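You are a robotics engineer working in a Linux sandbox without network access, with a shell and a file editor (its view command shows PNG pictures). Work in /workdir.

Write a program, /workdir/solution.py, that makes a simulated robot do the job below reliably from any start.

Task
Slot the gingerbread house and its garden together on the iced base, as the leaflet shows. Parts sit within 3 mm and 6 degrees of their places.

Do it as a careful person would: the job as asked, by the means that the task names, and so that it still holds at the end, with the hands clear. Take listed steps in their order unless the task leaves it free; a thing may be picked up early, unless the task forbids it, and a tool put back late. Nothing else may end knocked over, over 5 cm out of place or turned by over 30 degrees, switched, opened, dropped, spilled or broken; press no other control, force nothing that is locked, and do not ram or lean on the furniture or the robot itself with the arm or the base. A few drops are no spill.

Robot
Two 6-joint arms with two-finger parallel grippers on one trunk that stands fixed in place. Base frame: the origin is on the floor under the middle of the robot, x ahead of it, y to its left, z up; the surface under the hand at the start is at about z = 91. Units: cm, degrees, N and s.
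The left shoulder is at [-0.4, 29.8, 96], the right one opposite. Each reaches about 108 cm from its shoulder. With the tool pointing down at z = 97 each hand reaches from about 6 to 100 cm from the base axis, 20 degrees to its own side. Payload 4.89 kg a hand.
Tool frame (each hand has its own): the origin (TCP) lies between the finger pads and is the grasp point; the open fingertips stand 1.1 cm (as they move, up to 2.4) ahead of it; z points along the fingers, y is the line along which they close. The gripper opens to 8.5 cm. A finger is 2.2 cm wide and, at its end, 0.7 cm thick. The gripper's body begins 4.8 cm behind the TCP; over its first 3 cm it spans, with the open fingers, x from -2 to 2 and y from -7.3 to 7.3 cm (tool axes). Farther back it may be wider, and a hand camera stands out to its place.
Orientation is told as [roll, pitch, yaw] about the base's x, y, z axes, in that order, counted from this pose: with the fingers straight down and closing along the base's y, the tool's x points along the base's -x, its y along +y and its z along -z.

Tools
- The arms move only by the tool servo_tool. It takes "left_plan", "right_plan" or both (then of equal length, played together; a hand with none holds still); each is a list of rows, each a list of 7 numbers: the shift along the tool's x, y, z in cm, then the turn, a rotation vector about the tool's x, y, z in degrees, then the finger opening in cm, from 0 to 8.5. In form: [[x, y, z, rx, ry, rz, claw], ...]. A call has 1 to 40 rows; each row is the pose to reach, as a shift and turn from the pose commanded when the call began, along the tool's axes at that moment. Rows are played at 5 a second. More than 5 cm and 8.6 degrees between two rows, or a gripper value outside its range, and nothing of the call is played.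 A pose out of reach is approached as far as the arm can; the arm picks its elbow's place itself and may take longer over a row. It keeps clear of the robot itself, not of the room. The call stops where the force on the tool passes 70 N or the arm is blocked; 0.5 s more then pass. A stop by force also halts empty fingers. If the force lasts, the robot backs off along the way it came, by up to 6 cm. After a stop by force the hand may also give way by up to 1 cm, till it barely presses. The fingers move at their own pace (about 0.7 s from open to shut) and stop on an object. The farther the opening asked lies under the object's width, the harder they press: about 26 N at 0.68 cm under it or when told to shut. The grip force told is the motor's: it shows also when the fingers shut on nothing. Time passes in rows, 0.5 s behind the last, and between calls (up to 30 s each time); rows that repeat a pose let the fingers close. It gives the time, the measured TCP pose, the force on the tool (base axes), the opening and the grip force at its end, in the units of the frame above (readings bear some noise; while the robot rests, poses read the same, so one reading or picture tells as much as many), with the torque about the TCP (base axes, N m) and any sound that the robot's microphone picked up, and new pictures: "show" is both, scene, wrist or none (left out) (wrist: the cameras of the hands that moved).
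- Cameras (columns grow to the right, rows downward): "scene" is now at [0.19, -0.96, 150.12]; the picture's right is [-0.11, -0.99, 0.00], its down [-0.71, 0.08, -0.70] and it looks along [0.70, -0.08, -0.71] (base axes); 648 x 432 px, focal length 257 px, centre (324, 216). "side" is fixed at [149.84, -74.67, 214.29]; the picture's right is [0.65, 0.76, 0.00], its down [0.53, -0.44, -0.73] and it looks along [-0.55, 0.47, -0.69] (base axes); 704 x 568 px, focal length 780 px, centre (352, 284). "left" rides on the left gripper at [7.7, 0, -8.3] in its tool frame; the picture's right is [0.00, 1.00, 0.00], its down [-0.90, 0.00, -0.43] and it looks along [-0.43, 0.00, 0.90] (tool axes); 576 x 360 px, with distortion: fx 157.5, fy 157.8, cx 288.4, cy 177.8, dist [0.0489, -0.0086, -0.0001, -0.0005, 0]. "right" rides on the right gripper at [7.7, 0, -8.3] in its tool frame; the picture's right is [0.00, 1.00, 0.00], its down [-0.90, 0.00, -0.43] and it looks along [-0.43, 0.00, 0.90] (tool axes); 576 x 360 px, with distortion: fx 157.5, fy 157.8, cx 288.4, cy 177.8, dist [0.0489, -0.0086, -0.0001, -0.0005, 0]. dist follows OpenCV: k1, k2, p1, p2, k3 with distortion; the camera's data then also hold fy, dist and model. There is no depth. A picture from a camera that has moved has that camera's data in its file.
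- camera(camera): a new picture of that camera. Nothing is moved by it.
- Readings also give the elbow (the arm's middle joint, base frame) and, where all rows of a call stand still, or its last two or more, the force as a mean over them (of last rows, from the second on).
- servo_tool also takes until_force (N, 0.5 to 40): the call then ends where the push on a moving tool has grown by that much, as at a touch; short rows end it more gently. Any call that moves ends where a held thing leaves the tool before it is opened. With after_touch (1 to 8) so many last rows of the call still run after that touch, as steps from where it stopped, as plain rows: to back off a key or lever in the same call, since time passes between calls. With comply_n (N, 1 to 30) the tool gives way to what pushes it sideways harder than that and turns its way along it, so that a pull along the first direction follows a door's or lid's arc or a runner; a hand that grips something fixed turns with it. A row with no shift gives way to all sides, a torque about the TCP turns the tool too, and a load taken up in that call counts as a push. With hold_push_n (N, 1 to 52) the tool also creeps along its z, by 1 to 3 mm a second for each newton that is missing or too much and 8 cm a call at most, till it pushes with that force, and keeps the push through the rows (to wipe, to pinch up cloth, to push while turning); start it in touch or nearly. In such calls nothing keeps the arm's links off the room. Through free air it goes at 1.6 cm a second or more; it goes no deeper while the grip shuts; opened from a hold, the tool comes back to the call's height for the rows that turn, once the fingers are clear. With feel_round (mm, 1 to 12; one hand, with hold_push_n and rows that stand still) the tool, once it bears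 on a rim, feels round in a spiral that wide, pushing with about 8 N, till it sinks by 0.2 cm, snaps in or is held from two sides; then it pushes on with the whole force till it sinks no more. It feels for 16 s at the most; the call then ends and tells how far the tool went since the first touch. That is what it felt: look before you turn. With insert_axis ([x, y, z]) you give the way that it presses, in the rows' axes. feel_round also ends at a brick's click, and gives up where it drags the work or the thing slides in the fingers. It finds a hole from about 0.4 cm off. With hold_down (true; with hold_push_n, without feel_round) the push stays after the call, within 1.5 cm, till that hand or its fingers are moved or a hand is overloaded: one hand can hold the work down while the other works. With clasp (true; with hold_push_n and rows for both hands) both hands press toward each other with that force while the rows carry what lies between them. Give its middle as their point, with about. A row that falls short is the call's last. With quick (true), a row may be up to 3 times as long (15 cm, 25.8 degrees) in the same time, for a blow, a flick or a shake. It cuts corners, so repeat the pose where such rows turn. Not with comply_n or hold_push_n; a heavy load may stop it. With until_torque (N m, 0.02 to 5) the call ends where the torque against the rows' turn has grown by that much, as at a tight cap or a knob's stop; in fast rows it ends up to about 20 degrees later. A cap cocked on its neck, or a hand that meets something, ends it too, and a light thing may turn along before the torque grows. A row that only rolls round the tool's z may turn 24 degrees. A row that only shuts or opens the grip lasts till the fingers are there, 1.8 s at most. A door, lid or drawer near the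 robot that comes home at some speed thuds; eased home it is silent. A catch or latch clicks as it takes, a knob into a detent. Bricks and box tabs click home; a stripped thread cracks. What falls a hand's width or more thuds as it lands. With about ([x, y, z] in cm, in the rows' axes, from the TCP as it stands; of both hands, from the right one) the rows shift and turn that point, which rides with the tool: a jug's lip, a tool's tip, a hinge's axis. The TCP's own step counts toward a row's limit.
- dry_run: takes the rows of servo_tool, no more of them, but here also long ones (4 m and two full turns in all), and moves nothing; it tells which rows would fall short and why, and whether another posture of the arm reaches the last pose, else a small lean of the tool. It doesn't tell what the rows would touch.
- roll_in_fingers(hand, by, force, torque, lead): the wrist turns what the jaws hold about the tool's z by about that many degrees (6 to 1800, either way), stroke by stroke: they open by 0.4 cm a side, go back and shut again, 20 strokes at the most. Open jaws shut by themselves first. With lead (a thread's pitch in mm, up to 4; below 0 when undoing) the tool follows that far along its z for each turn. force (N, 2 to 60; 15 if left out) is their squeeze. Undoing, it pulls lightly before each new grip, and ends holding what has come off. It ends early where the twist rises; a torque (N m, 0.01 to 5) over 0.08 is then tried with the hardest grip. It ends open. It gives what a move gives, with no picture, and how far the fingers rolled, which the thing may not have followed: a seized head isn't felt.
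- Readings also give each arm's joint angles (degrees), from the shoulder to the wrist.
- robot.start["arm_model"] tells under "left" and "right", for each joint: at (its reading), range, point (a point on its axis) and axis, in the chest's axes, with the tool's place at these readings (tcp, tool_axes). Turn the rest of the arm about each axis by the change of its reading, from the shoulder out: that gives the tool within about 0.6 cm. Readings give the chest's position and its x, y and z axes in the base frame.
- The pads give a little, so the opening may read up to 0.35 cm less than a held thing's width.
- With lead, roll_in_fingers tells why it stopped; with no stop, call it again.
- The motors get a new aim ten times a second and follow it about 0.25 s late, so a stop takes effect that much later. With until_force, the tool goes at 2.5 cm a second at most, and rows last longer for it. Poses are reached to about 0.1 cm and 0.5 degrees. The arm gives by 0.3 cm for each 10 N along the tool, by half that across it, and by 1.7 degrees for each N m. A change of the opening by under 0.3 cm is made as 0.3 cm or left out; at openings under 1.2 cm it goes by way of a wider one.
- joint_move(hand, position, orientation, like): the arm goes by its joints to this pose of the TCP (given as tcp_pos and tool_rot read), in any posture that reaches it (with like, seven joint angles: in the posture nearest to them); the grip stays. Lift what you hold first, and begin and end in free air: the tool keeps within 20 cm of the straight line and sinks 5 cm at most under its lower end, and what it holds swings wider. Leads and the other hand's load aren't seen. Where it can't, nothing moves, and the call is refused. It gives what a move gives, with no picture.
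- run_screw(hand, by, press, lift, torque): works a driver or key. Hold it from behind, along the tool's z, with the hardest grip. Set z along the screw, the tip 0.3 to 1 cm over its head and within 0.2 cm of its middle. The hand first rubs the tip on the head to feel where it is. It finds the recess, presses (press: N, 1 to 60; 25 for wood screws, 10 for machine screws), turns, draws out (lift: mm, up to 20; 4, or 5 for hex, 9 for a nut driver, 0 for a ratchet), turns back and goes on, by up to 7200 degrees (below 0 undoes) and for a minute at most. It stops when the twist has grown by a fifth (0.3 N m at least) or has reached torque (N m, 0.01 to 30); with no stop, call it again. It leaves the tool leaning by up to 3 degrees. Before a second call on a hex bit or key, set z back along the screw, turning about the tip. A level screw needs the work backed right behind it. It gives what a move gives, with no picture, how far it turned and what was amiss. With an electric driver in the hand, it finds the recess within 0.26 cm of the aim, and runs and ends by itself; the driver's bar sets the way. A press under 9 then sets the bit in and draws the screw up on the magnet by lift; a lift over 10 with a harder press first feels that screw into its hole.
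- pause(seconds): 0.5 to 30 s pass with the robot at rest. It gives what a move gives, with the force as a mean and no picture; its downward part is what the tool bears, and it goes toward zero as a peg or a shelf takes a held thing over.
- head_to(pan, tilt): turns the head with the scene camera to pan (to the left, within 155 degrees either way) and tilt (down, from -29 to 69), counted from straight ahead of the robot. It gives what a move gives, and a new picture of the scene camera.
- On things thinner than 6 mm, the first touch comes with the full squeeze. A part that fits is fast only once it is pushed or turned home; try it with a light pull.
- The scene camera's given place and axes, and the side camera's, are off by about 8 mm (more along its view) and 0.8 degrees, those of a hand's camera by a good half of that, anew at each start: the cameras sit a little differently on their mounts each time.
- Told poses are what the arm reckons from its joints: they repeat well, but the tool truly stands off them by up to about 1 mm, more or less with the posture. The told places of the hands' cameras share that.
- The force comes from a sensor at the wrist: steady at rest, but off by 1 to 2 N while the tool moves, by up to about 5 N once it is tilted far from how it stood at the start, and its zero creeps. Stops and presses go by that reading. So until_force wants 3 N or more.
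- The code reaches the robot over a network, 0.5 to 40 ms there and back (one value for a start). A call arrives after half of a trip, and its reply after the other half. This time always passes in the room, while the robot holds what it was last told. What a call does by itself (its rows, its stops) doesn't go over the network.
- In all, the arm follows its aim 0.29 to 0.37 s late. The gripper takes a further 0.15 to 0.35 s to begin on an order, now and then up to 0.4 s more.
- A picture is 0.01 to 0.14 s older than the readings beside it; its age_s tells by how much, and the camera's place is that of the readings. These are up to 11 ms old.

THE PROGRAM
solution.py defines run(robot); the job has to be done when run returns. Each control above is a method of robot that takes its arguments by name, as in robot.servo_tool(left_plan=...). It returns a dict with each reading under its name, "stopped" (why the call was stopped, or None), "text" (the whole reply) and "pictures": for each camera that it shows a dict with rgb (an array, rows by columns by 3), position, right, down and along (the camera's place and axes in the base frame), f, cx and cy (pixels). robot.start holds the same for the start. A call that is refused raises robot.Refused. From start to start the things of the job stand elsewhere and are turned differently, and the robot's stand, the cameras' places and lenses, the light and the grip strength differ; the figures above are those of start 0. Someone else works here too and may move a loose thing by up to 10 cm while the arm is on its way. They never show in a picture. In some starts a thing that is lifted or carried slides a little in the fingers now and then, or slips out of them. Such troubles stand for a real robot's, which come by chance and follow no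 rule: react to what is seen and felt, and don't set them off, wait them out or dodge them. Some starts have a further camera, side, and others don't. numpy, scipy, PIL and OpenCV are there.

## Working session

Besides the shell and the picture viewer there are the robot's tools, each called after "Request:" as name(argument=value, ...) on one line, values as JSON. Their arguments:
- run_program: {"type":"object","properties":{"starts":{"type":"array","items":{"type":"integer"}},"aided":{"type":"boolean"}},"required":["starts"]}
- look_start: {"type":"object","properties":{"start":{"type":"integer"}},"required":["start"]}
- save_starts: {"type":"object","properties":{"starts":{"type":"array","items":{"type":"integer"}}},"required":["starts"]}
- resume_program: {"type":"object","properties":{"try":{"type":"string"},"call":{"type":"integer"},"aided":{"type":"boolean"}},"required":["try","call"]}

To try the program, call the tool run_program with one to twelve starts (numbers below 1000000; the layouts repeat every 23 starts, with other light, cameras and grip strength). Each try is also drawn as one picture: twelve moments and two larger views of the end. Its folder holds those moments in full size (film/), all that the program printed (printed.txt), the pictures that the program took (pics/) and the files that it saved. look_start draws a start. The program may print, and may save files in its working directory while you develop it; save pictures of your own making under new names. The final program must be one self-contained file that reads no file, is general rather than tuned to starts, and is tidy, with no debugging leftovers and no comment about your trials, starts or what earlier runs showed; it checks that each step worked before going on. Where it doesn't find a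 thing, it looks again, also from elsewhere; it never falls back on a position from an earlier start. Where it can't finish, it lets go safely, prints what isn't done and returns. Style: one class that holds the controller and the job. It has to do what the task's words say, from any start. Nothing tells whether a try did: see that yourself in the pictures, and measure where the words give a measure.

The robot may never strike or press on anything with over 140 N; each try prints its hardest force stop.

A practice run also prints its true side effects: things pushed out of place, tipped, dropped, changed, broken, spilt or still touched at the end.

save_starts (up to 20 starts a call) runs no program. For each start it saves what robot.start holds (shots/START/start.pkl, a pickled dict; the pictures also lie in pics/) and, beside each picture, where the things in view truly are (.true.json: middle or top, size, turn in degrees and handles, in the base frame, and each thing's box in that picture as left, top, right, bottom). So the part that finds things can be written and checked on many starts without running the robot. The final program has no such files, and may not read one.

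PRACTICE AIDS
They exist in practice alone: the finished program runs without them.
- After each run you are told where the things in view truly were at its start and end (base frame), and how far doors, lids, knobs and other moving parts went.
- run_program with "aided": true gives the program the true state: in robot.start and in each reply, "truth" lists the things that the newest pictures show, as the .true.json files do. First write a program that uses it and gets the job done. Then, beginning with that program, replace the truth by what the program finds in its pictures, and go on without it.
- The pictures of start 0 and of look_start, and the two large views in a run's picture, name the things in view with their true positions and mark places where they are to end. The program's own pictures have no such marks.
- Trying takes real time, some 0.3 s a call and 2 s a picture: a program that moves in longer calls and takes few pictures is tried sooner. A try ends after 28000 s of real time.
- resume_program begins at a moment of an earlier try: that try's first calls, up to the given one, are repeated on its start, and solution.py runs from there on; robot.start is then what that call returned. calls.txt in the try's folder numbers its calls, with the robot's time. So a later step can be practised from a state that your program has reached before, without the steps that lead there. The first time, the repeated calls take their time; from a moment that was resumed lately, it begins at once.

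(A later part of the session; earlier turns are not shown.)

```bash
cd /workdir; cat src/b_job.py
```

```text
# ---------------------------------------------------------------- the job

# Where each part stands in its rack, in the frame of the board that carries both racks.
RACKED = {
    "wall 1": (0, -9, 0.3), "wall 2": (0, -4.5, 0.3),
    "door gable": (0, 0, 1.5), "window gable": (0, 4.5, 1.5),
    "fence 1": (50, -3.25, 1.5), "fence 2": (60, -3.25, 1.5),
    "lower tree half 1": (50, 0.95, 1.5), "lower tree half 2": (60, 0.95, 1.5),
    "pointed tree half 1": (50, 5.15, 0.3), "pointed tree half 2": (60, 5.15, 0.3),
    "candy stick": (55, -12.4, 1.4)}
LOOSE = ("roof 1", "roof 2", "red lollipop", "yellow lollipop")

# The leaflet's steps in their order: where each part ends, in the frame of the base.
CROSSWISE = (0, 0, 90)
HOLE_DEPTH = 1.2
PLACES = {
    "window gable": pose((-4.5, 8.5, 0)), "door gable": pose((-4.5, -0.5, 0)),
    "wall 1": pose((-9.5, 4, 0), CROSSWISE), "wall 2": pose((0.5, 4, 0), CROSSWISE),
    "roof 1": pose((-8.22, 4, 8.75), (0, -45, 0)),
    "roof 2": pose((-0.78, 4, 8.75), (0, 45, 0)) @ HALF_TURN,
    "candy stick": pose((-4.5, 4, 12.75), CROSSWISE),
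    "lower tree half 1": pose((9.5, 5.5, 0)), "lower tree half 2": pose((9.5, -4.5, 0)),
    "pointed tree half 1": pose((9.5, 5.5, 0), CROSSWISE),
    "pointed tree half 2": pose((9.5, -4.5, 0), CROSSWISE),
    "red lollipop": pose((-8.5, -5.5, STICK - HOLE_DEPTH)),
    "yellow lollipop": pose((-0.5, -5.5, STICK - HOLE_DEPTH)),
    "fence 1": pose((-10.1, -9.2, 0)), "fence 2": pose((1.1, -9.2, 0))}

# pinch: the height at which the fingers take the part, foot: that of its lowest end,
# entry: how far over its place it first may touch, width: what the fingers read when they hold it.
Handling = namedtuple("Handling", "pinch foot entry width opening")
HANDLING = {
    "window gable": Handling(9.3, -1.2, 1.2, 0.7, 2.0),
    "door gable": Handling(9.3, -1.2, 1.2, 0.7, 2.0),
    "wall": Handling(4.7, 0, 7.4, 0.7, 2.0),
    "roof": Handling(1.6, 0, 0.9, 1.93, 3.6),
    "candy stick": Handling(0.68, 0, 0.6, 1.15, 2.4),
    "lower tree half": Handling(6.5, -1.2, 1.2, 0.7, 2.0),
    "pointed tree half": Handling(8.72, 0, 7.5, 0.7, 1.8),
    "red lollipop": Handling(0, -STICK, HOLE_DEPTH, 2.3, 3.6),
    "yellow lollipop": Handling(0, -STICK, HOLE_DEPTH, 2.3, 3.6),
    "fence": Handling(2.0, -1.2, 1.2, 0.7, 1.8)}

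TABLE_MIDDLE, TABLE_REACH = (62, 3), (36, 62)
SKY = directions_all_round(160)[88:]
WAYS_OUT = [(0, 0), (0, 4), (0, 8), (9, 0), (0, 13), (8, 8), (0, 19), (20, 0), (0, 26), (16, 14)]
FULL_GAP = 8.5
APPROACH, LIFT, HOVER = 4.5, 3.2, 2.2
TOUCH = 3.5
TRIES = [(0, 0), (0, 0.05), (0, -0.05), (0, 0.1), (0, -0.1)]


def kind_of(name):
    return name.rstrip(" 12")


def spread(shift, turn):
    """How far a pose may be off: along its axes, and about them."""
    return np.r_[np.broadcast_to(shift, 3), np.broadcast_to(turn, 3)].astype(float)


def yaw_of(matrix):
    return np.degrees(np.arctan2(matrix[1, 0], matrix[0, 0]))


def slanted(azimuth, elevation, distance):
    return carry(pose(turn=(0, 0, azimuth)) @ pose(turn=(0, -elevation, 0)), (distance, 0, 0))


def strain(joints):
    """A cost for postures near the arm's limits."""
    if joints is None:
        return np.inf
    return (max(35 - joints[2], 0) / 8 + max(-15 - joints[0], 0) / 10
            + ((joints[4] - 90) / 50) ** 2 + (joints[5] / 150) ** 6)


class GingerbreadBuilder:
    """Keeps a model of the table, moves the arms through it and builds the house."""

    def __init__(self, robot):
        self.robot = robot
        self.tools, self.gaps, self.forces = {}, {}, {}
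        self.openings = dict.fromkeys(SIDES, FULL_GAP)
        self.parent, self.local, self.tints = {}, {}, {}
        self.read(robot.start)
        self.put("table", pose((0, 0, TABLE_TOP)))
        for hand in SIDES:
            self.put(hand + " camera", self.told_pose(robot.start["pictures"][hand]), hand)

    # ------------------------------------------------------------ the model of the table

    def put(self, name, world_pose, parent=None):
        """Notes where a thing is; from now on it rides with its parent."""
        self.local[name] = inv(self.pose_of(parent)) @ world_pose
        self.parent[name] = parent

    def forget(self, name):
        self.local.pop(name, None)
        self.parent.pop(name, None)

    def pose_of(self, name, view=None):
        """A thing's pose in the robot's base frame, now or when a view was taken."""
        if name is None:
            return SAME
        if name in SIDES:
            return (view or self).tools[name]
        return self.pose_of(self.parent[name], view) @ self.local[name]

    def middle_of(self, name):
        return carry(self.pose_of(name), np.mean(bounds_of(self.pieces_of(name)), axis=0))

    def pieces_of(self, name, view=None):
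        if name in SIDES:
            return gripper(round((view or self).gaps[name], 1))
        return SHAPES.get(kind_of(name), [])

    def riders(self, name):
        return [n for n, parent in self.parent.items() if parent == name and self.pieces_of(n)]

    def clearance(self, hand, joints, gap, limit, ignore=(), load=(), other_joints=None):
        """How near the arm, and the points of a load (tool frame), come to anything else."""
        tool, arm = arm_at(hand, joints)
        other_tool, other_arm = arm_at(
            other(hand), self.joints[other(hand)] if other_joints is None else other_joints)
        balls = np.vstack([gripper_points(round(gap, 1)), *[np.c_[p, np.zeros(len(p))] for p in load]])
        points = np.vstack([carry(tool, balls[:, :3]), arm[:, :3]])
        radii = np.r_[balls[:, 3], arm[:, 3]]
        for name in [*self.local, other(hand)]:
            if name not in ignore and self.parent.get(name) != hand and self.pieces_of(name):
                at = other_tool if name in SIDES else self.pose_of(name)
                limit = distance_to(self.pieces_of(name), carry(inv(at), points), radii, limit)
        return min(limit, (cdist(points, other_arm[:, :3]).min(1) - radii).min() - ARM_RADIUS - 2)

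    # ------------------------------------------------------------ moving

    def read(self, reply):
        self.joints = {hand: np.delete(reply[hand + "_joint angles"], 2) for hand in SIDES}
        for hand in SIDES:
            turn = Rotation.from_euler("xyz", reply[hand + "_tool_rot"], degrees=True)
            self.tools[hand] = pose(reply[hand + "_tcp_pos"],
                                    turn.as_rotvec(degrees=True)) @ FINGERS_DOWN
            self.gaps[hand] = reply[hand + "_finger_gap"]
            self.forces[hand] = np.array(reply.get(hand + "_mean force")
                                         or reply[hand + "_contact_force"])

    def play(self, hand, rows, **options):
        """Plays rows of six numbers with the opening that the hand is to have."""
        plan = [[*map(float, row), float(self.openings[hand])] for row in rows]
        reply = self.robot.servo_tool(**{hand + "_plan": plan}, **options)
        self.read(reply)
        return reply

    def set_fingers(self, hand, opening):
        if opening != self.openings[hand]:
            self.openings[hand] = opening
            self.play(hand, np.zeros((6, 6)))

    def glide(self, hand, goal, pace=0.4, touch=None):
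        """Moves the tool straight to the goal, so far a row; tells whether nothing stopped it."""
        for _ in range(6):
            move = numbers_of(inv(self.tools[hand]) @ goal)
            count = int(max(norm(move[:3]) / pace, norm(move[3:]) / 3)) + 1
            rows = [np.round(move * k / count / STEPS) * STEPS for k in range(1, min(count, 38) + 1)]
            if self.play(hand, rows + rows[-1:] * 2, **({"until_force": touch} if touch else {}))["stopped"]:
                return False
            if count <= 38:
                return True
        return False

    def shift(self, hand, by, pace=0.4, touch=None):
        return self.glide(hand, pose(by) @ self.tools[hand], pace, touch)

    @staticmethod
    def leg(hand, start, end):
        """Joint angles from start to end, one set for each row, setting off and ending gently."""
        tools = [arm_at(hand, joints)[0] for joints in np.linspace(start, end, 9)]
        steps = np.array([numbers_of(inv(a) @ b) for a, b in zip(tools, tools[1:])])
        rows = 8 * max(norm(steps[:, :3], axis=1).max() / 4.2, norm(steps[:, 3:], axis=1).max() / 7.4,
                       np.abs(end - start).max() / 8 / 9)
        count = int(rows * np.pi / 2) + 2
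        return [start + (end - start) * (1 - np.cos(np.pi * k / count)) / 2
                for k in range(1, count + 1)]

    @staticmethod
    def withdrawn(hand, tool, back, rise):
        """Joint angles for the tool so far back and higher, drawn in toward the shoulder if need be."""
        inward = unit((shoulder_of(hand) - tool[:3, 3]) * (1, 1, 0))
        for drawn_in in range(0, back + rise + 1, 2):
            joints = joints_for(hand, pose(rise * UP + drawn_in * inward) @ tool @ pose((0, 0, -back)))
            if joints is not None:
                return joints
        return None

    def route(self, hand, goal):
        """Rows of joint angles that lead to the goal clear of everything, or None."""
        start, first, last = self.tools[hand], self.joints[hand], joints_for(hand, goal)
        if last is None:
            return None
        load = [carry(self.local[name], p.points[::2])
                for name in self.riders(hand) for p in self.pieces_of(name)]
        gap = self.gaps[hand] if load else self.openings[hand]
        ends = [(tool[:3, 3], self.clearance(hand, joints, gap, 2.5, load=load))
                for tool, joints in ((start, first), (goal, last))]

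        @lru_cache(maxsize=None)
        def is_free(a, b):
            length = norm(arm_at(hand, a)[0][:3, 3] - arm_at(hand, b)[0][:3, 3])
            count = int(max(length / 2, np.abs(np.subtract(a, b)).max() / 8)) + 2
            for joints in np.linspace(a, b, count + 1)[1:]:
                tcp = arm_at(hand, joints)[0][:3, 3]
                need = min(2.5, *(room - 0.1 + 0.12 * norm(tcp - at) for at, room in ends))
                if self.clearance(hand, joints, gap, need, load=load) < need:
                    return False
            return True

        for out, into in sorted(product(WAYS_OUT, repeat=2), key=np.sum):
            stops = [first, self.withdrawn(hand, start, *out) if any(out) else first,
                     self.withdrawn(hand, goal, *into), last]
            if any(joints is None for joints in stops):
                continue
            legs = [(a, b) for a, b in zip(stops, stops[1:]) if np.abs(a - b).max() > 0.01]
            if all(is_free(tuple(a), tuple(b)) for a, b in legs[::2] + legs[1::2]):
                return [joints for a, b in legs for joints in self.leg(hand, a, b)] + [last]
        return None

    def travel(self, hand, goal):
        """Takes the tool to the goal through free air; tells whether it got there."""
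        route = self.route(hand, goal)
        if route is None:
            return False
        tools = [arm_at(hand, joints)[0] for joints in route]
        while tools:
            rows = []
            while tools and len(rows) < 40 and not (rows and norm(rows[-1][3:]) > 140):
                rows.append(numbers_of(inv(self.tools[hand]) @ tools.pop(0)))
            if self.play(hand, rows)["stopped"]:
                return False
        miss = numbers_of(inv(self.tools[hand]) @ goal)
        return norm(miss[:3]) < 0.6 and norm(miss[3:]) < 2

    def park(self, hand):
        rest = arm_at(hand, (-21, -22, 84, 62, 90, 0))[0]
        return norm(self.tools[hand][:3, 3] - rest[:3, 3]) < 1 or self.travel(hand, rest)

    # ------------------------------------------------------------ taking pictures

    @staticmethod
    def told_pose(picture):
        return from_axes(picture["position"], picture["along"], picture["down"])

    def view_from(self, camera, picture):
        image = picture["rgb"].astype(np.float32)
        return SimpleNamespace(camera=camera + " camera", lens=picture, image=image,
                               rows=180 if camera in SIDES else len(image),
                               tools=dict(self.tools), gaps=dict(self.gaps))

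    def snap(self, hand):
        reply = self.play(hand, np.zeros((2, 6)), show="wrist")
        return self.view_from(hand, reply["pictures"][hand])

    def overview(self, pan=0, tilt=42):
        for hand in SIDES:
            self.park(hand)
        reply = self.robot.head_to(pan=pan, tilt=tilt)
        self.read(reply)
        self.put("scene camera", self.told_pose(reply["pictures"]["scene"]))
        return self.view_from("scene", reply["pictures"]["scene"])

    def look(self, hand, point, offsets, roll=None, clear_to=4, other_joints=None):
        """A list of one view of the point from about one of the offsets; empty if there is no way.

        The line of sight has to be free up to `clear_to` from the point. The hand also keeps
        clear of the other arm at `other_joints`, where that is going next.
        """
        wish = np.r_[self.joints[hand][:5], self.joints[hand][5] if roll is None else roll]
        mount = pose(-self.local[hand + " camera"][:3, 3])
        choices = []
        for offset in np.array(offsets, float):
            ways = np.array([unit(offset), *[way for way in SKY if angle(way, offset) < 55]])
            free = self.cast(point + norm(offset) * ways, -ways, hand=hand)[0] > norm(offset) - clear_to
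            for way, farther, turn in product(ways[free], (1, 1.3, 1.7), range(0, 360, 45)):
                tool = (from_axes(point + way * norm(offset) * farther, -way, (0.1, 1, 0))
                        @ pose(turn=(0, 0, turn)) @ mount)
                joints = joints_for(hand, tool)
                if joints is not None:
                    choices.append((angle(way, offset) / 14 + 5 * farther + strain(joints) / 2
                                    + norm(joints - wish) / 90, joints, tool))
        tries = 0
        for _, joints, tool in sorted(choices, key=lambda choice: choice[0])[:300]:
            if tries < 8 and all(self.clearance(hand, joints, self.openings[hand], 3, other_joints=at) >= 3
                                 for at in (None, other_joints)):
                if self.travel(hand, tool):
                    return [self.snap(hand)]
                tries += 1
        return []

    def look_round(self, point, azimuths, distance=20, elevation=50):
        """Views of the point from several sides, taken by the nearer hand."""
        hand = "left" if point[1] > 0 else "right"
        self.park(other(hand))
        return [view for azimuth in azimuths for view in
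                self.look(hand, point, [slanted(azimuth, elevation, distance)], clear_to=7)]

    # ------------------------------------------------------------ measuring by edges

    def cast(self, origins, rays, view=None, hand=None):
        """How far rays run in the model without that hand, and the colours that they meet."""
        runs, colours = np.full(len(rays), np.inf), np.zeros(len(rays), int)
        for name in [*self.local, *(side for side in SIDES if side != hand)]:
            into = inv(self.pose_of(name, view))
            starts, turned = np.broadcast_to(carry(into, origins), rays.shape), rays @ into[:3, :3].T
            for p in self.pieces_of(name, view):
                which, run = hits(p, starts, turned)
                nearer = run < runs[which]
                runs[which[nearer]], colours[which[nearer]] = run[nearer], p.colour
        return runs, colours

    def edges(self, name, view, reach):
        """Pairs the thing's edges, where the model says that they show, with the picture's."""
        pieces = self.pieces_of(name, view)[2 if name == "base" else 0:]
        pieces = [p for p in pieces if p.colour != COLOUR_NUMBER["unknown"]]
        points = np.vstack([p.points for p in pieces])
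        camera = self.pose_of(view.camera, view)
        to_camera = inv(camera) @ self.pose_of(name, view)
        seen = carry(to_camera, points)
        rays = unit(seen)
        across = unit(np.cross(rays, np.vstack([p.directions for p in pieces]) @ to_camera[:3, :3].T))
        pixels = project(view.lens, seen)
        keep = np.flatnonzero((rays[:, 2] > 0.42) & np.all(pixels > reach + 3, axis=1)
                              & np.all(pixels < np.array(view.image.shape[1::-1]) - reach - 4, axis=1))

        def either_side(width):
            turned = np.vstack([unit(rays[keep] + sign * width * across[keep]) for sign in (-1, 1)])
            runs, colours = self.cast(camera[:3, 3], turned @ camera[:3, :3].T, view)
            return runs.reshape(2, -1).min(0), colours.reshape(2, -1).T

        runs, colours = either_side(1e-4)
        shows = ((np.abs(runs - norm(seen[keep], axis=1)) < 0.15) & (colours[:, 0] != colours[:, 1])
                 & np.all(colours != COLOUR_NUMBER["unknown"], axis=1))
        keep, colours = keep[shows], colours[shows]
        single = np.unique((pixels[keep] / 1.5).round(), axis=0, return_index=True)[1]
        keep, colours = keep[single], colours[single]
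        lone = np.all(either_side(1.6 / view.lens["f"])[1] == colours, axis=1)
        keep, colours = keep[lone], colours[lone]
        if not len(keep):
            return None
        along = project(view.lens, seen[keep] + 0.01 * np.cross(across[keep], rays[keep])) - pixels[keep]
        normals = unit(along[:, ::-1] * (1, -1))
        aside = project(view.lens, seen[keep] + 0.01 * across[keep]) - pixels[keep]
        normals *= np.sign((normals * aside).sum(1))[:, None]
        offsets, found = find_edges(view.image, pixels[keep], normals, colours, reach)
        return SimpleNamespace(name=name, view=view, points=points[keep][found], count=len(keep),
                               normals=normals[found],
                               pixels=(pixels[keep] + offsets[:, None] * normals)[found])

    def edge_errors(self, edges):
        view = edges.view
        to_camera = inv(self.pose_of(view.camera, view)) @ self.pose_of(edges.name, view)
        return ((project(view.lens, carry(to_camera, edges.points)) - edges.pixels)
                * edges.normals).sum(1)

    def pair_edges(self, names, views, reach):
        return [edges for name in names for view in views if (edges := self.edges(name, view, reach))]

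    def match(self, names, views):
        """The share of the things' edges that show where the model has them."""
        pairs = self.pair_edges(names, views, 2)
        return (sum((np.abs(self.edge_errors(edges)) < 0.8).sum() for edges in pairs)
                / max(sum(edges.count for edges in pairs), 15))

    def fit(self, spreads, views, reach=4, seen=None):
        """Adjusts the poses of things, each by about its spread, till their edges match the views.

        What rides with a hand is adjusted along the tool's axes, all else along its own.
        """
        before = {name: self.local[name] for name in spreads}
        numbers = np.zeros(6 * len(spreads))

        def errors(trial):
            for name, six in zip(spreads, trial.reshape(-1, 6)):
                in_hand = self.parent[name] in SIDES
                self.local[name] = step(six) @ before[name] if in_hand else before[name] @ step(six)
            return np.concatenate([self.edge_errors(edges) for edges in pairs])

        for width in [r for r in (12, 7, 4) if r <= reach] + [2.5, 2]:
            pairs = self.pair_edges(seen or spreads, views, width)
            if pairs:
                numbers = solve(errors, np.concatenate(list(spreads.values())), numbers)
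                errors(numbers)

    # ------------------------------------------------------------ finding by colours

    def note_tint(self, view):
        """Takes a camera's colour cast from the base, which is white."""
        to_camera = inv(self.pose_of(view.camera, view)) @ self.pose_of("base")
        points = np.array(list(product(range(-12, 13, 2), range(-8, 9, 2), [0])))
        white = np.median(sample(view.image, project(view.lens, carry(to_camera, points))[None])[0], axis=0)
        self.tints[view.camera] = (white + 1) / (white.mean() + 1)

    def probes(self, name, members):
        """Points in and round a thing (its own frame) that should show a colour, or should not."""
        inside, outside = {}, {}
        for member in members:
            at = inv(self.pose_of(name)) @ self.pose_of(member)
            for p in self.pieces_of(member):
                colour, spokes = list(COLOURS)[p.colour], p.points - p.centre
                if colour not in ("wood", "white", "stick") or member in ("base", "leaflet"):
                    inside.setdefault(colour, []).append(carry(at, p.centre + 0.7 * spokes))
                    if member == name and colour != "white" and name != "leaflet":
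                        outside.setdefault(colour, []).append(p.points + 0.8 * unit(spokes * (1, 1, 0)))
        probes = []
        for groups, weight in ((inside, 1), (outside, -0.7)):
            for colour, points in groups.items():
                points = np.vstack(points)
                points = points[np.random.default_rng(0).permutation(len(points))[:60]]
                probes.append((colour, points, weight / len(points) / len(inside)))
        return probes

    def unexplained(self, view, members):
        """A mask of the pixels that show neither the hand nor a part other than these."""
        mask = np.zeros(view.image.shape[:2], np.float32)
        mask[:view.rows] = 1
        for name in set(PLACES).intersection(self.local).difference(members):
            to_camera = inv(self.pose_of(view.camera, view)) @ self.pose_of(name, view)
            for p in self.pieces_of(name):
                seen = carry(to_camera, p.corners)
                if unit(seen)[:, 2].min() > 0.3:
                    outline = cv2.convexHull(project(view.lens, seen).round().astype(np.int32))
                    cv2.fillConvexPoly(mask, outline, 0)
        return cv2.erode(mask, np.ones((3, 3)))

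    def scan(self, name, views, around, extent, heights, yaws):
        """Tries a thing all over an area and leaves it where its colours fit best; gives that fit."""
        cell = 0.4
        self.put(name, SAME)
        members = self.riders(name) + ([] if name == "board" else [name])
        probes = self.probes(name, members)
        border = int(max(norm(points[:, :2], axis=1).max() for _, points, _ in probes) / cell) + 2
        counts = (np.broadcast_to(extent, 2) / cell).astype(int)
        grid = np.stack(np.meshgrid(*[centre + cell * np.arange(-n - border, n + border + 1)
                                      for centre, n in zip(around[:2], counts)], indexing="ij"), -1)
        rows, columns = 2 * counts + 1
        places = grid[border:-border, border:-border].reshape(-1, 2)
        sights = [(view, colour_maps(view.image / self.tints.get(view.camera, 1)),
                   self.unexplained(view, members)) for view in views]

        @lru_cache(maxsize=None)
        def layer(colour, z):
            total, weight = np.zeros(grid.shape[:2], np.float32), 0.15 * np.sqrt(len(views))
            for view, maps, mask in sights:
                seen = carry(inv(self.pose_of(view.camera, view)),
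                             np.dstack([grid, np.full(grid.shape[:2], z)]))
                pixels = project(view.lens, seen)
                shows = (unit(seen)[..., 2] > 0.42) * sample(mask, pixels)
                total, weight = total + shows * sample(maps[colour], pixels), weight + shows
            return total / (weight + 1e-6)

        best = (-np.inf,)
        for height, yaw in product(heights, yaws):
            score = np.zeros((rows, columns), np.float32)
            for colour, points, weight in probes:
                for x, y, z in carry(pose((0, 0, height), (0, 0, yaw)), points):
                    i, j = border + round(x / cell), border + round(y / cell)
                    score += weight * layer(colour, round(z * 2) / 2)[i:i + rows, j:j + columns]
            if score.max() > best[0]:
                best = score.max(), pose((*places[score.argmax()], height), (0, 0, yaw))
        self.put(name, best[1])
        return best[0]

    def find_stick(self, name, views, within=180):
        """Turns a lollipop about its ball till its stick lies on a pale line in all views."""
        ways = directions_all_round(4000)
        tips = carry(self.pose_of(name), -STICK * ways)
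        ways = ways[(ways[:, 2] >= np.cos(np.radians(within))) & (tips[:, 2] > TABLE_TOP - 0.4)]
        score = np.zeros(len(ways))
        for view in views:
            to_camera = inv(self.pose_of(view.camera, view)) @ self.pose_of(name, view)
            seen = carry(to_camera, -ways[:, None] * np.linspace(1.6, STICK - 0.2, 9)[:, None])
            aside = 0.5 * unit(np.cross(seen, ways[:, None] @ to_camera[:3, :3].T))
            blue = np.log(cv2.GaussianBlur(view.image[..., 2], (0, 0), 0.7) + 6)
            left, middle, right = (sample(blue, project(view.lens, seen + k * aside)) for k in (-1, 0, 1))
            score += np.clip(middle - np.maximum(left, right), -0.1, 0.25).mean(1)
        self.local[name] = self.local[name] @ turn_onto(UP, ways[score.argmax()])
        return score.max() / max(len(views), 1)
```

```bash
cd /workdir; cat src/b2_job.py src/c_run.py src/z_debug.py
```

```text
    # ------------------------------------------------------------ finding the things

    def survey(self):
        """Finds everything on the table and measures how the hands' cameras are mounted."""
        view = self.overview()
        self.put("board", SAME)
        for name, place in RACKED.items():
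            self.put(name, pose(place), "board")
        self.scan("board", [view], (72, 34), (22, 28), [BOARD_TOP], np.arange(-115, -64, 1.5))
        self.scan("base", [view], (56, 5), (24, 32), [BASE_TOP], np.arange(0, 360, 3))
        self.scan("leaflet", [self.overview(tilt=30)], (90, 34), (16, 30), [TABLE_TOP], [-90])
        if not (self.calibrate("left") and self.calibrate("right") and self.locate_board()):
            return False
        self.note_tint(self.overview())
        for name in LOOSE:
            self.locate(name)
        return True

    def calibrate(self, hand):
        """Measures the camera's place on the hand from views of the base all round."""
        camera = hand + " camera"
        spreads = {"base": spread(1, 3), camera: spread(0.5, 0.5)}
        told = self.local[camera]
        self.park(other(hand))
        for _ in range(3):
            self.local[camera] = told
            views = self.look(hand, self.middle_of("base"), [(0, 0, 27)], 0)
            if not self.recognise_base(views):
                self.scan("base", [self.overview()], TABLE_MIDDLE, TABLE_REACH, [BASE_TOP],
                          np.arange(0, 360, 3))
                continue
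            for azimuth, roll in ((180, 90), (90, 140), (0, 20), (-90, -70), (0, -140)):
                elevation = 90 if roll == -140 else 63
                views += self.look(hand, self.middle_of("base"), [slanted(azimuth, elevation, 24)], roll)
            self.fit(spreads, views, 12, ["base"])
            self.fit(spreads, views, 2, ["base", hand])
            if len(views) > 3 and min(self.match(["base"], [view]) for view in views) > 0.5:
                self.note_tint(views[0])
                return True
        return False

    def recognise_base(self, views):
        """Measures the base in views of the spot where it was; tells whether they show it."""
        seen = ["base", *self.riders("base")]
        before = self.local["base"]
        for reach, loose in ((4, spread(0.2, 0.4)), (12, spread(1, 3)), (7, spread(2, 4))):
            self.local["base"] = before
            if reach == 7:
                self.scan("base", views, before[:2, 3], 13, [BASE_TOP], yaw_of(before) + np.arange(-44, 45, 2))
            self.fit({"base": loose}, views, reach, seen)
            if self.match(["base"], views) > 0.55:
                return True
        self.local["base"] = before
        return False

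    def locate_board(self):
        """Measures where the board stands by the parts in its racks."""
        for turn in (0, 40, -40):
            before = self.pose_of("board")
            views = [view for rack in ((0, -2, 5), (55, -2, 4))
                     for view in self.look_round(carry(before, rack), (turn + 150, turn + 260), 27, 60)]
            self.scan("board", views, before[:2, 3], 12, [BOARD_TOP], yaw_of(before) + np.arange(-9, 9, 0.7))
            self.fit({"board": spread((1, 1, 0.02), (0.05, 0.05, 1))}, views, 7, self.riders("board"))
            if self.match(self.riders("board"), views) > 0.35:
                return True
        return False

    def search(self, name, thorough):
        """Looks for a part all over the table and notes the likeliest place."""
        views = [self.overview()]
        for y, x in product((38, 8, -10, -38), (45, 78)) if thorough else ():
            views += self.look_round((x, y, BOARD_TOP), [180], 32, 80)
        self.scan_for(name, views, TABLE_MIDDLE, TABLE_REACH, 10)

    def scan_for(self, name, views, around, extent, yaw_step):
        if "lollipop" in name:
            return self.scan(name, views, around, extent, np.arange(92, 98, 0.5), [0])
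        return self.scan(name, views, around, extent, (91.5, 92, 92.5), np.arange(0, 180, yaw_step))

    def recognise(self, name, views):
        """Measures a part in views of the spot where it was; tells whether they show it."""
        if self.parent[name] == "base":
            if not self.recognise_base(views):
                return False
            self.fit({name: spread(0.3, 3)}, views, 4)
        elif self.parent[name] == "board":
            self.fit({name: spread((0.1, 0.05, 0.05), 0.3)}, views, 2)
        else:
            if self.scan_for(name, views, self.middle_of(name), 13, 3) < 0.25:
                return False
            if "lollipop" in name:
                self.fit({name: spread(0.5, 0.01)}, views, 4)
                self.find_stick(name, views)
            self.fit({name: spread(0.7, 6)}, views, 7)
        return self.match([name], views) > 0.35

    def locate(self, name):
        """Measures a part from close by, and searches the table if it isn't where it was."""
        for attempt in range(5):
            if name not in self.local:
                self.search(name, thorough=attempt > 0)
            middle, first = self.middle_of(name), yaw_of(self.pose_of(name)) - 90 + 50 * attempt
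            if self.recognise(name, self.look_round(middle, first + np.array([0, 120, 240]))):
                if norm(self.middle_of(name) - middle) < 4:
                    return True
            elif self.parent[name] is None or attempt > 1:
                self.forget(name)
            elif self.parent[name] == "board":
                self.locate_board()
        return False

    def is_placed(self, name):
        middle = carry(inv(self.pose_of(name)), self.middle_of(name))
        now, place = inv(self.pose_of("base")) @ self.pose_of(name), PLACES[name]
        if "lollipop" in name or "candy" in name:
            axis = 2 if "lollipop" in name else 0
            turn = min(angle(now[:3, axis], sign * place[:3, axis]) for sign in (1, -1))
        else:
            turn = min(norm(numbers_of(inv(now) @ place @ twin)[3:]) for twin in (SAME, HALF_TURN))
        return norm(carry(now, middle) - carry(place, middle)) < 0.28 and turn < 5.5

    # ------------------------------------------------------------ choosing a hold

    def holds(self, name):
        """Ways to hold a part: a cost, and the tool's pose in the part's frame."""
        how = HANDLING[kind_of(name)]
        if "lollipop" in name or "roof" in name:
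            frame = SAME if "roof" in name else inv(self.pose_of(name)) @ pose(self.pose_of(name)[:3, 3])
            spots = [(0, frame @ pose((0, 0, how.pinch), (0, 0, turn))) for turn in range(0, 360, 15)]
            leans = range(-45, 61, 15)
        else:
            rolls = (0, 20, -20) if "candy" in name else (0,)
            asides = (0, 0.6, -0.6, 1.2, -1.2) if "fence" in name or "wall" in name else (0,)
            spots = [(abs(aside) + abs(roll) / 10 + 4 * rise,
                      pose(turn=(roll, 0, 0)) @ pose((aside, 0, how.pinch + rise), (0, 0, turn)))
                     for roll, aside, rise, turn in product(rolls, asides, (0, 0.15), (0, 180))]
            leans = range(-40, 41, 10)
        for (cost, spot), lean in product(spots, leans):
            sine = np.sin(np.radians(lean))
            hold = (spot @ pose(turn=(0, lean, 0)) @ FINGERS_DOWN
                    @ pose((0.6 * sine, 0, 0.95 - 0.35 * abs(sine) - finger_tip(how.width))))
            if "lollipop" not in name or (abs(hold[2, 1]) < 0.45 and hold[2, 2] < 0.3):
                yield cost + abs(lean) / 15, hold

    def seats(self, name):
        """The poses that a part may take in its place, which all look alike, each with a cost."""
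        if "lollipop" in name:
            return [(0, pose(turn=(0, 0, turn))) for turn in range(0, 360, 15)]
        rolls = (0, 20, -20) if "candy" in name else (0,)
        return [(turn / 400, pose(turn=(0, 0, turn)) @ pose(turn=(roll, 0, 0)))
                for turn, roll in product((0, 180), rolls)]

    def over_place(self, name, seat, height, aside=(0, 0)):
        """The pose of a part that is so high over its place."""
        return self.pose_of("base") @ PLACES[name] @ pose((*aside, height)) @ seat

    def pick_poses(self, name, hold):
        grasp = self.pose_of(name) @ hold
        return [grasp, grasp @ pose((0, 0, -APPROACH)), pose(LIFT * UP) @ grasp]

    def place_poses(self, name, hold, seat):
        tool = self.over_place(name, seat, 0) @ hold
        return [tool, tool @ pose((0, 0, -APPROACH)),
                self.over_place(name, seat, HANDLING[kind_of(name)].entry + HOVER) @ hold]

    @staticmethod
    def effort(hand, tools):
        """A cost for working at these tool poses; endless where one is out of reach."""
        cost = angle(tools[0][:3, 2], -UP) ** 2 / 1500 + norm(tools[0][:3, 3] - shoulder_of(hand)) / 30
        worst = 0
        for tool in tools:
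            if np.isfinite(worst):
                worst = max(worst, strain(joints_for(hand, tool)))
        return cost + worst

    def has_room(self, hand, name, tools):
        """Whether the open hand is clear of everything but the part at these poses and between."""
        between = [tools[0] @ step(share * numbers_of(inv(tools[0]) @ tool))
                   for tool in tools[1:] for share in (0.3, 0.6, 1)]
        for tool in [tools[0], *between]:
            joints = joints_for(hand, tool)
            if joints is None or self.clearance(hand, joints, HANDLING[kind_of(name)].opening,
                                                0.1, ignore=[name]) < 0.1:
                return False
        return True

    def seats_for(self, hand, name, hold):
        """The seats that the hand reaches with this hold, each with its cost, the best first."""
        choices = [(cost + self.effort(hand, self.place_poses(name, hold, seat)), seat)
                   for cost, seat in self.seats(name)]
        return sorted((choice for choice in choices if np.isfinite(choice[0])), key=lambda choice: choice[0])

    def choose(self, name):
        """Hands and holds that both get the part and bring it to its place, the best first."""
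        for hand in SIDES:
            self.park(hand)
        choices = []
        for hand, (cost, hold) in product(SIDES, self.holds(name)):
            cost += self.effort(hand, self.pick_poses(name, hold))
            if np.isfinite(cost) and self.has_room(hand, name, self.pick_poses(name, hold)[:1]):
                choices += [(cost + more, hand, hold, seat) for more, seat in self.seats_for(hand, name, hold)]
        for _, hand, hold, seat in sorted(choices, key=lambda choice: choice[0]):
            if (self.has_room(hand, name, self.place_poses(name, hold, seat))
                    and self.has_room(hand, name, self.pick_poses(name, hold))):
                yield hand, hold

    # ------------------------------------------------------------ picking and placing

    def holds_part(self, hand, name):
        return abs(self.gaps[hand] - HANDLING[kind_of(name)].width) < 0.3

    def let_go(self, hand, name, parent=None):
        """Opens the fingers and draws them back from the part."""
        self.put(name, self.pose_of(name), parent)
        self.set_fingers(hand, HANDLING[kind_of(name)].opening)
        self.shift(hand, -APPROACH * self.tools[hand][:3, 2])

    def pick(self, hand, name, hold):
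        """Takes the part with the hand that stands ready over it; tells whether it holds it."""
        view, before = self.snap(hand), self.local[name]
        self.fit({name: spread(0.05, 0.2)}, [view], 2)
        if self.match([name], [view]) < 0.25:
            self.local[name] = before
            return False
        ready = self.tools[hand]
        if not self.glide(hand, self.pose_of(name) @ hold, 0.15, TOUCH):
            self.glide(hand, ready)
            return False
        self.set_fingers(hand, 0)
        if not self.holds_part(hand, name):
            self.let_go(hand, name, self.parent[name])
            return False
        self.put(name, self.tools[hand] @ inv(hold), hand)
        self.shift(hand, LIFT * UP, 0.15)
        return self.holds_part(hand, name)

    def measure_held(self, hand, name, hold, views, reach):
        """Measures the held part and the base in the same views; tells whether they show both.

        A plate's own camera sees it edge on. So that view tells how it lies across its slot, and
        the other hand's views tell how it has slid between the pads.
        """
        if not self.recognise_base(views):
            return False
        watcher, seen = other(hand) + " camera", [name, "base", *self.riders("base")]
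        mount, is_plate = self.local[watcher], HANDLING[kind_of(name)].width < 1
        if is_plate:
            self.local[name] = step(numbers_of(self.local[name] @ hold) * (1, 0, 1, 0, 1, 0)) @ inv(hold)
        loose = spread((0.3, 0.001, 0.3), (0.01, 3, 0.01)) if is_plate else spread((0.3, 0.05, 0.3), 4)
        if len(views) > 1 or not is_plate:
            self.fit({name: loose, "base": spread(0.1, 0.2), watcher: spread(0.08, 0.15)}, views, reach, seen)
        found = self.match([name], views) > 0.35
        self.local[watcher] = mount
        if is_plate:
            self.fit({name: spread((0.001, 0.02, 0.001), (0.2, 0.01, 0.2)), "base": spread(0.04, 0.1)},
                     views[-1:], 2, seen)
        return found

    def align(self, hand, name, wanted):
        """Brings the held part's lowest end to where it is wanted, as near as whole steps allow."""
        foot = (0, 0, HANDLING[kind_of(name)].foot)
        weights = np.array([1 if "lollipop" in name else 0.4, 1, 0.08])
        nudges = np.array(list(product(range(-2, 3), repeat=3))) * STEPS[:3]
        for _ in range(6):
            aim = inv(self.tools[hand]) @ wanted
            turn = numbers_of(aim @ inv(self.local[name]))[3:]
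            options = []
            for extra in product((0, 1, -1), (0, 1, -1), (0,)):
                whole = (np.round(turn / STEPS[3:]) + extra) * STEPS[3:]
                need = carry(aim, foot) - carry(pose(turn=whole) @ self.local[name], foot)
                shifts = np.round(need / STEPS[:3]) * STEPS[:3] + nudges
                misses = norm((need - shifts) @ aim[:3, :3] * weights, axis=1) + 0.01 * norm(shifts, axis=1)
                options.append((np.hypot(misses.min(), 0.025 * norm(whole - turn)) + 0.006 * whole.any(),
                                np.r_[shifts[misses.argmin()], whole]))
            move = min(options, key=lambda option: option[0])[1]
            if norm(move) < 0.01:
                return
            self.glide(hand, self.tools[hand] @ step(move))

    def lower(self, hand, name):
        """Lowers the held part till it bears on something; gives how high it is over its place."""
        place = self.over_place(name, SAME, 0)
        way = place[:3, 2]
        heights = [np.inf, (self.pose_of(name)[:3, 3] - place[:3, 3]) @ way]
        while heights[-1] > 0.1 and heights[-2] - heights[-1] > 0.1:
            self.shift(hand, -(heights[-1] + 0.25) * way, 0.07, TOUCH)
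            heights.append((self.pose_of(name)[:3, 3] - place[:3, 3]) @ way)
        return heights[-1]

    def place(self, hand, name):
        """Brings the held part into its place; tells whether it went in."""
        how, watcher = HANDLING[kind_of(name)], other(hand)
        hold = inv(self.local[name])
        for _, seat in self.seats_for(hand, name, hold):
            tools = self.place_poses(name, hold, seat)
            if self.has_room(hand, name, tools) and self.travel(hand, tools[2]):
                break
        else:
            return False
        foot, facing = carry(self.pose_of(name), (0, 0, how.foot)), yaw_of(self.over_place(name, SAME, 0))
        self.set_fingers(watcher, 2)
        views = [view for azimuth in (facing + 55, facing + 125) for view in self.look(
            watcher, foot, [slanted(azimuth + turn, 30, 21) for turn in (0, 180)],
            other_joints=joints_for(hand, tools[0]))]
        cameras = [watcher, hand] if views else [hand]
        if not self.measure_held(hand, name, hold, views + [self.snap(hand)], 12):
            return False
        for aside in TRIES:
            aside = np.array(aside) + ((0.12, 0) if "roof" in name else 0)
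            self.glide(hand, self.over_place(name, seat, how.entry + 0.5, aside) @ inv(self.local[name]))
            if not self.measure_held(hand, name, hold, [self.snap(camera) for camera in cameras], 4):
                return False
            self.align(hand, name, self.over_place(name, seat, how.entry + 0.5, aside))
            height = self.lower(hand, name)
            if height < 0.35:
                self.let_go(hand, name, "base")
                return True
            self.shift(hand, (how.entry + 0.5 - height) * self.over_place(name, SAME, 0)[:3, 2], 0.15)
        return False

    def assemble(self, name):
        """Brings one part to its place; tells whether it was then seen there."""
        for _ in range(5):
            if not self.locate(name):
                return False
            if self.is_placed(name):
                return True
            for hand, hold in islice(self.choose(name), 12):
                self.set_fingers(hand, HANDLING[kind_of(name)].opening)
                if self.travel(hand, self.pick_poses(name, hold)[1]):
                    if self.pick(hand, name, hold) and not self.place(hand, name):
                        return False
                    break
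        return False

    def build(self):
        left = list(PLACES)
        if self.survey():
            while left and self.assemble(left[0]):
                left.pop(0)
        for hand in SIDES:
            self.park(hand)
        print("Not done: " + ", ".join(left) if left else "The house and its garden are complete.")


def run(robot):
    GingerbreadBuilder(robot).build()


import pickle, time, traceback, copy
np.set_printoptions(suppress=True, precision=2, linewidth=170)
LOG = open('log.txt', 'w'); SNAPS = []; STATE = dict(calls=0, t=0, truth={}, depth=0)
def log(*a): print('%3d %6.1f' % (STATE['calls'], STATE['t']), ' ' * STATE['depth'], *a, file=LOG, flush=True)
class Spy:
    def __init__(self, robot): self.robot = robot; self.start = robot.start; self.Refused = robot.Refused
    def __getattr__(self, k):
        def call(**kw):
            r = getattr(self.robot, k)(**kw); STATE['calls'] += 1; STATE['t'] = r['t']
            for p in (r.get('pictures') or {}).values(): p['call'] = STATE['calls']
            if r.get('truth'): STATE['truth'] = r['truth']
            if r['stopped']: log('STOP', r['stopped'].replace('the force on the tool changed by as much as was asked','touch')[:150])
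            return r
        return call
def traced(name, show):
    inner = getattr(GingerbreadBuilder, name)
    def outer(self, *a, **k):
        before = (dict(self.local), dict(self.parent)); t = time.process_time(); STATE['depth'] += 1
        r = inner(self, *a, **k); STATE['depth'] -= 1
        text = show(self, r, *a, **k)
        if text is not None:
            views = [x for x in a if isinstance(x, list) and x and isinstance(x[0], SimpleNamespace)]
            tag = ''
            if views and name in ('recognise', 'measure_held', 'recognise_base', 'scan'):
                light = [SimpleNamespace(**dict(vars(v), image=None)) for v in views[0]]
                SNAPS.append(dict(what=name, args=[x for x in a if isinstance(x, str)], views=light, before=before, after=(dict(self.local), dict(self.parent)), tints=dict(self.tints), truth=STATE['truth']))
                tag = '#%d' % (len(SNAPS) - 1)
            log(name + tag, *[x for x in a if isinstance(x, str)], text, '(%.0fs)' % (time.process_time() - t) if time.process_time() - t > 4 else '')
        return r
    setattr(GingerbreadBuilder, name, outer)
def where(s, n):
    if n not in s.local: return 'unknown'
    p = s.parent[n]
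    if p == 'base': return 'off place %s' % min((numbers_of(inv(PLACES[n]) @ s.local[n] @ inv(t)) for _, t in s.seats(n)), key=lambda x: norm(x[3:]))
    if p == 'board': return 'off rack %s' % numbers_of(inv(pose(RACKED[n])) @ s.local[n])
    T = s.pose_of(n); return 'mid %s yaw %.1f tilt %.1f' % (s.middle_of(n), yaw_of(T), angle(T[:3, 2], UP))
def shares(s, names, views): return [round(float(s.match(names, [v])), 2) for v in views]
traced('scan', lambda s, r, n, *a: '%.2f %s' % (r, where(s, n)))
traced('find_stick', lambda s, r, n, *a: '%.3f %s' % (r, where(s, n)))
traced('calibrate', lambda s, r, h: '%s %s' % (r, where(s, 'base')))
traced('locate_board', lambda s, r: '%s %s' % (r, numbers_of(s.pose_of('board'))))
traced('recognise_base', lambda s, r, v: '%s %s %s' % (r, where(s, 'base'), shares(s, ['base'], v)))
traced('recognise', lambda s, r, n, v: '%s %s %s' % (r, where(s, n), shares(s, [n], v)))
HOLD = {}
def picked(s, r, h, n, hold):
    HOLD[n] = hold; return '%s gap %.2f lean %.0f joints %s F %s' % (r, s.gaps[h], angle(s.tools[h][:3, 2], -UP), s.joints[h].round(), s.forces[h])
traced('pick', picked)
traced('measure_held', lambda s, r, h, n, hold, v, reach: '%s slip %s %s' % (r, numbers_of(s.local[n] @ HOLD[n]), shares(s, [n], v)))
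traced('align', lambda s, r, h, n, w: 'foot %s turn %s F %s' % (carry(inv(w) @ s.pose_of(n), (0, 0, HANDLING[kind_of(n)].foot)) - (0, 0, HANDLING[kind_of(n)].foot), numbers_of(inv(w) @ s.pose_of(n))[3:], s.forces[h]))
traced('lower', lambda s, r, h, n, *a: 'height %.2f F %s gap %.2f' % (r, s.forces[h], s.gaps[h]))
traced('travel', lambda s, r, h, g: None if r else 'FAILED to %s' % g[:3, 3])
traced('look', lambda s, r, h, p, *a, **k: None if r else 'NONE at %s' % np.array(p))
traced('place', lambda s, r, h, n: '%s lean %.0f joints %s' % (r, angle(s.tools[h][:3, 2], -UP), s.joints[h].round()))
traced('assemble', lambda s, r, n: '==== %s' % r)
def run(robot):
    b = GingerbreadBuilder(Spy(robot))
    try: b.build()
    except Exception: log(traceback.format_exc()); print(traceback.format_exc()[-600:])
    pickle.dump(dict(snaps=SNAPS, start=robot.start), open('snaps.pkl', 'wb'))
    print('cpu %.0f' % time.process_time())
```

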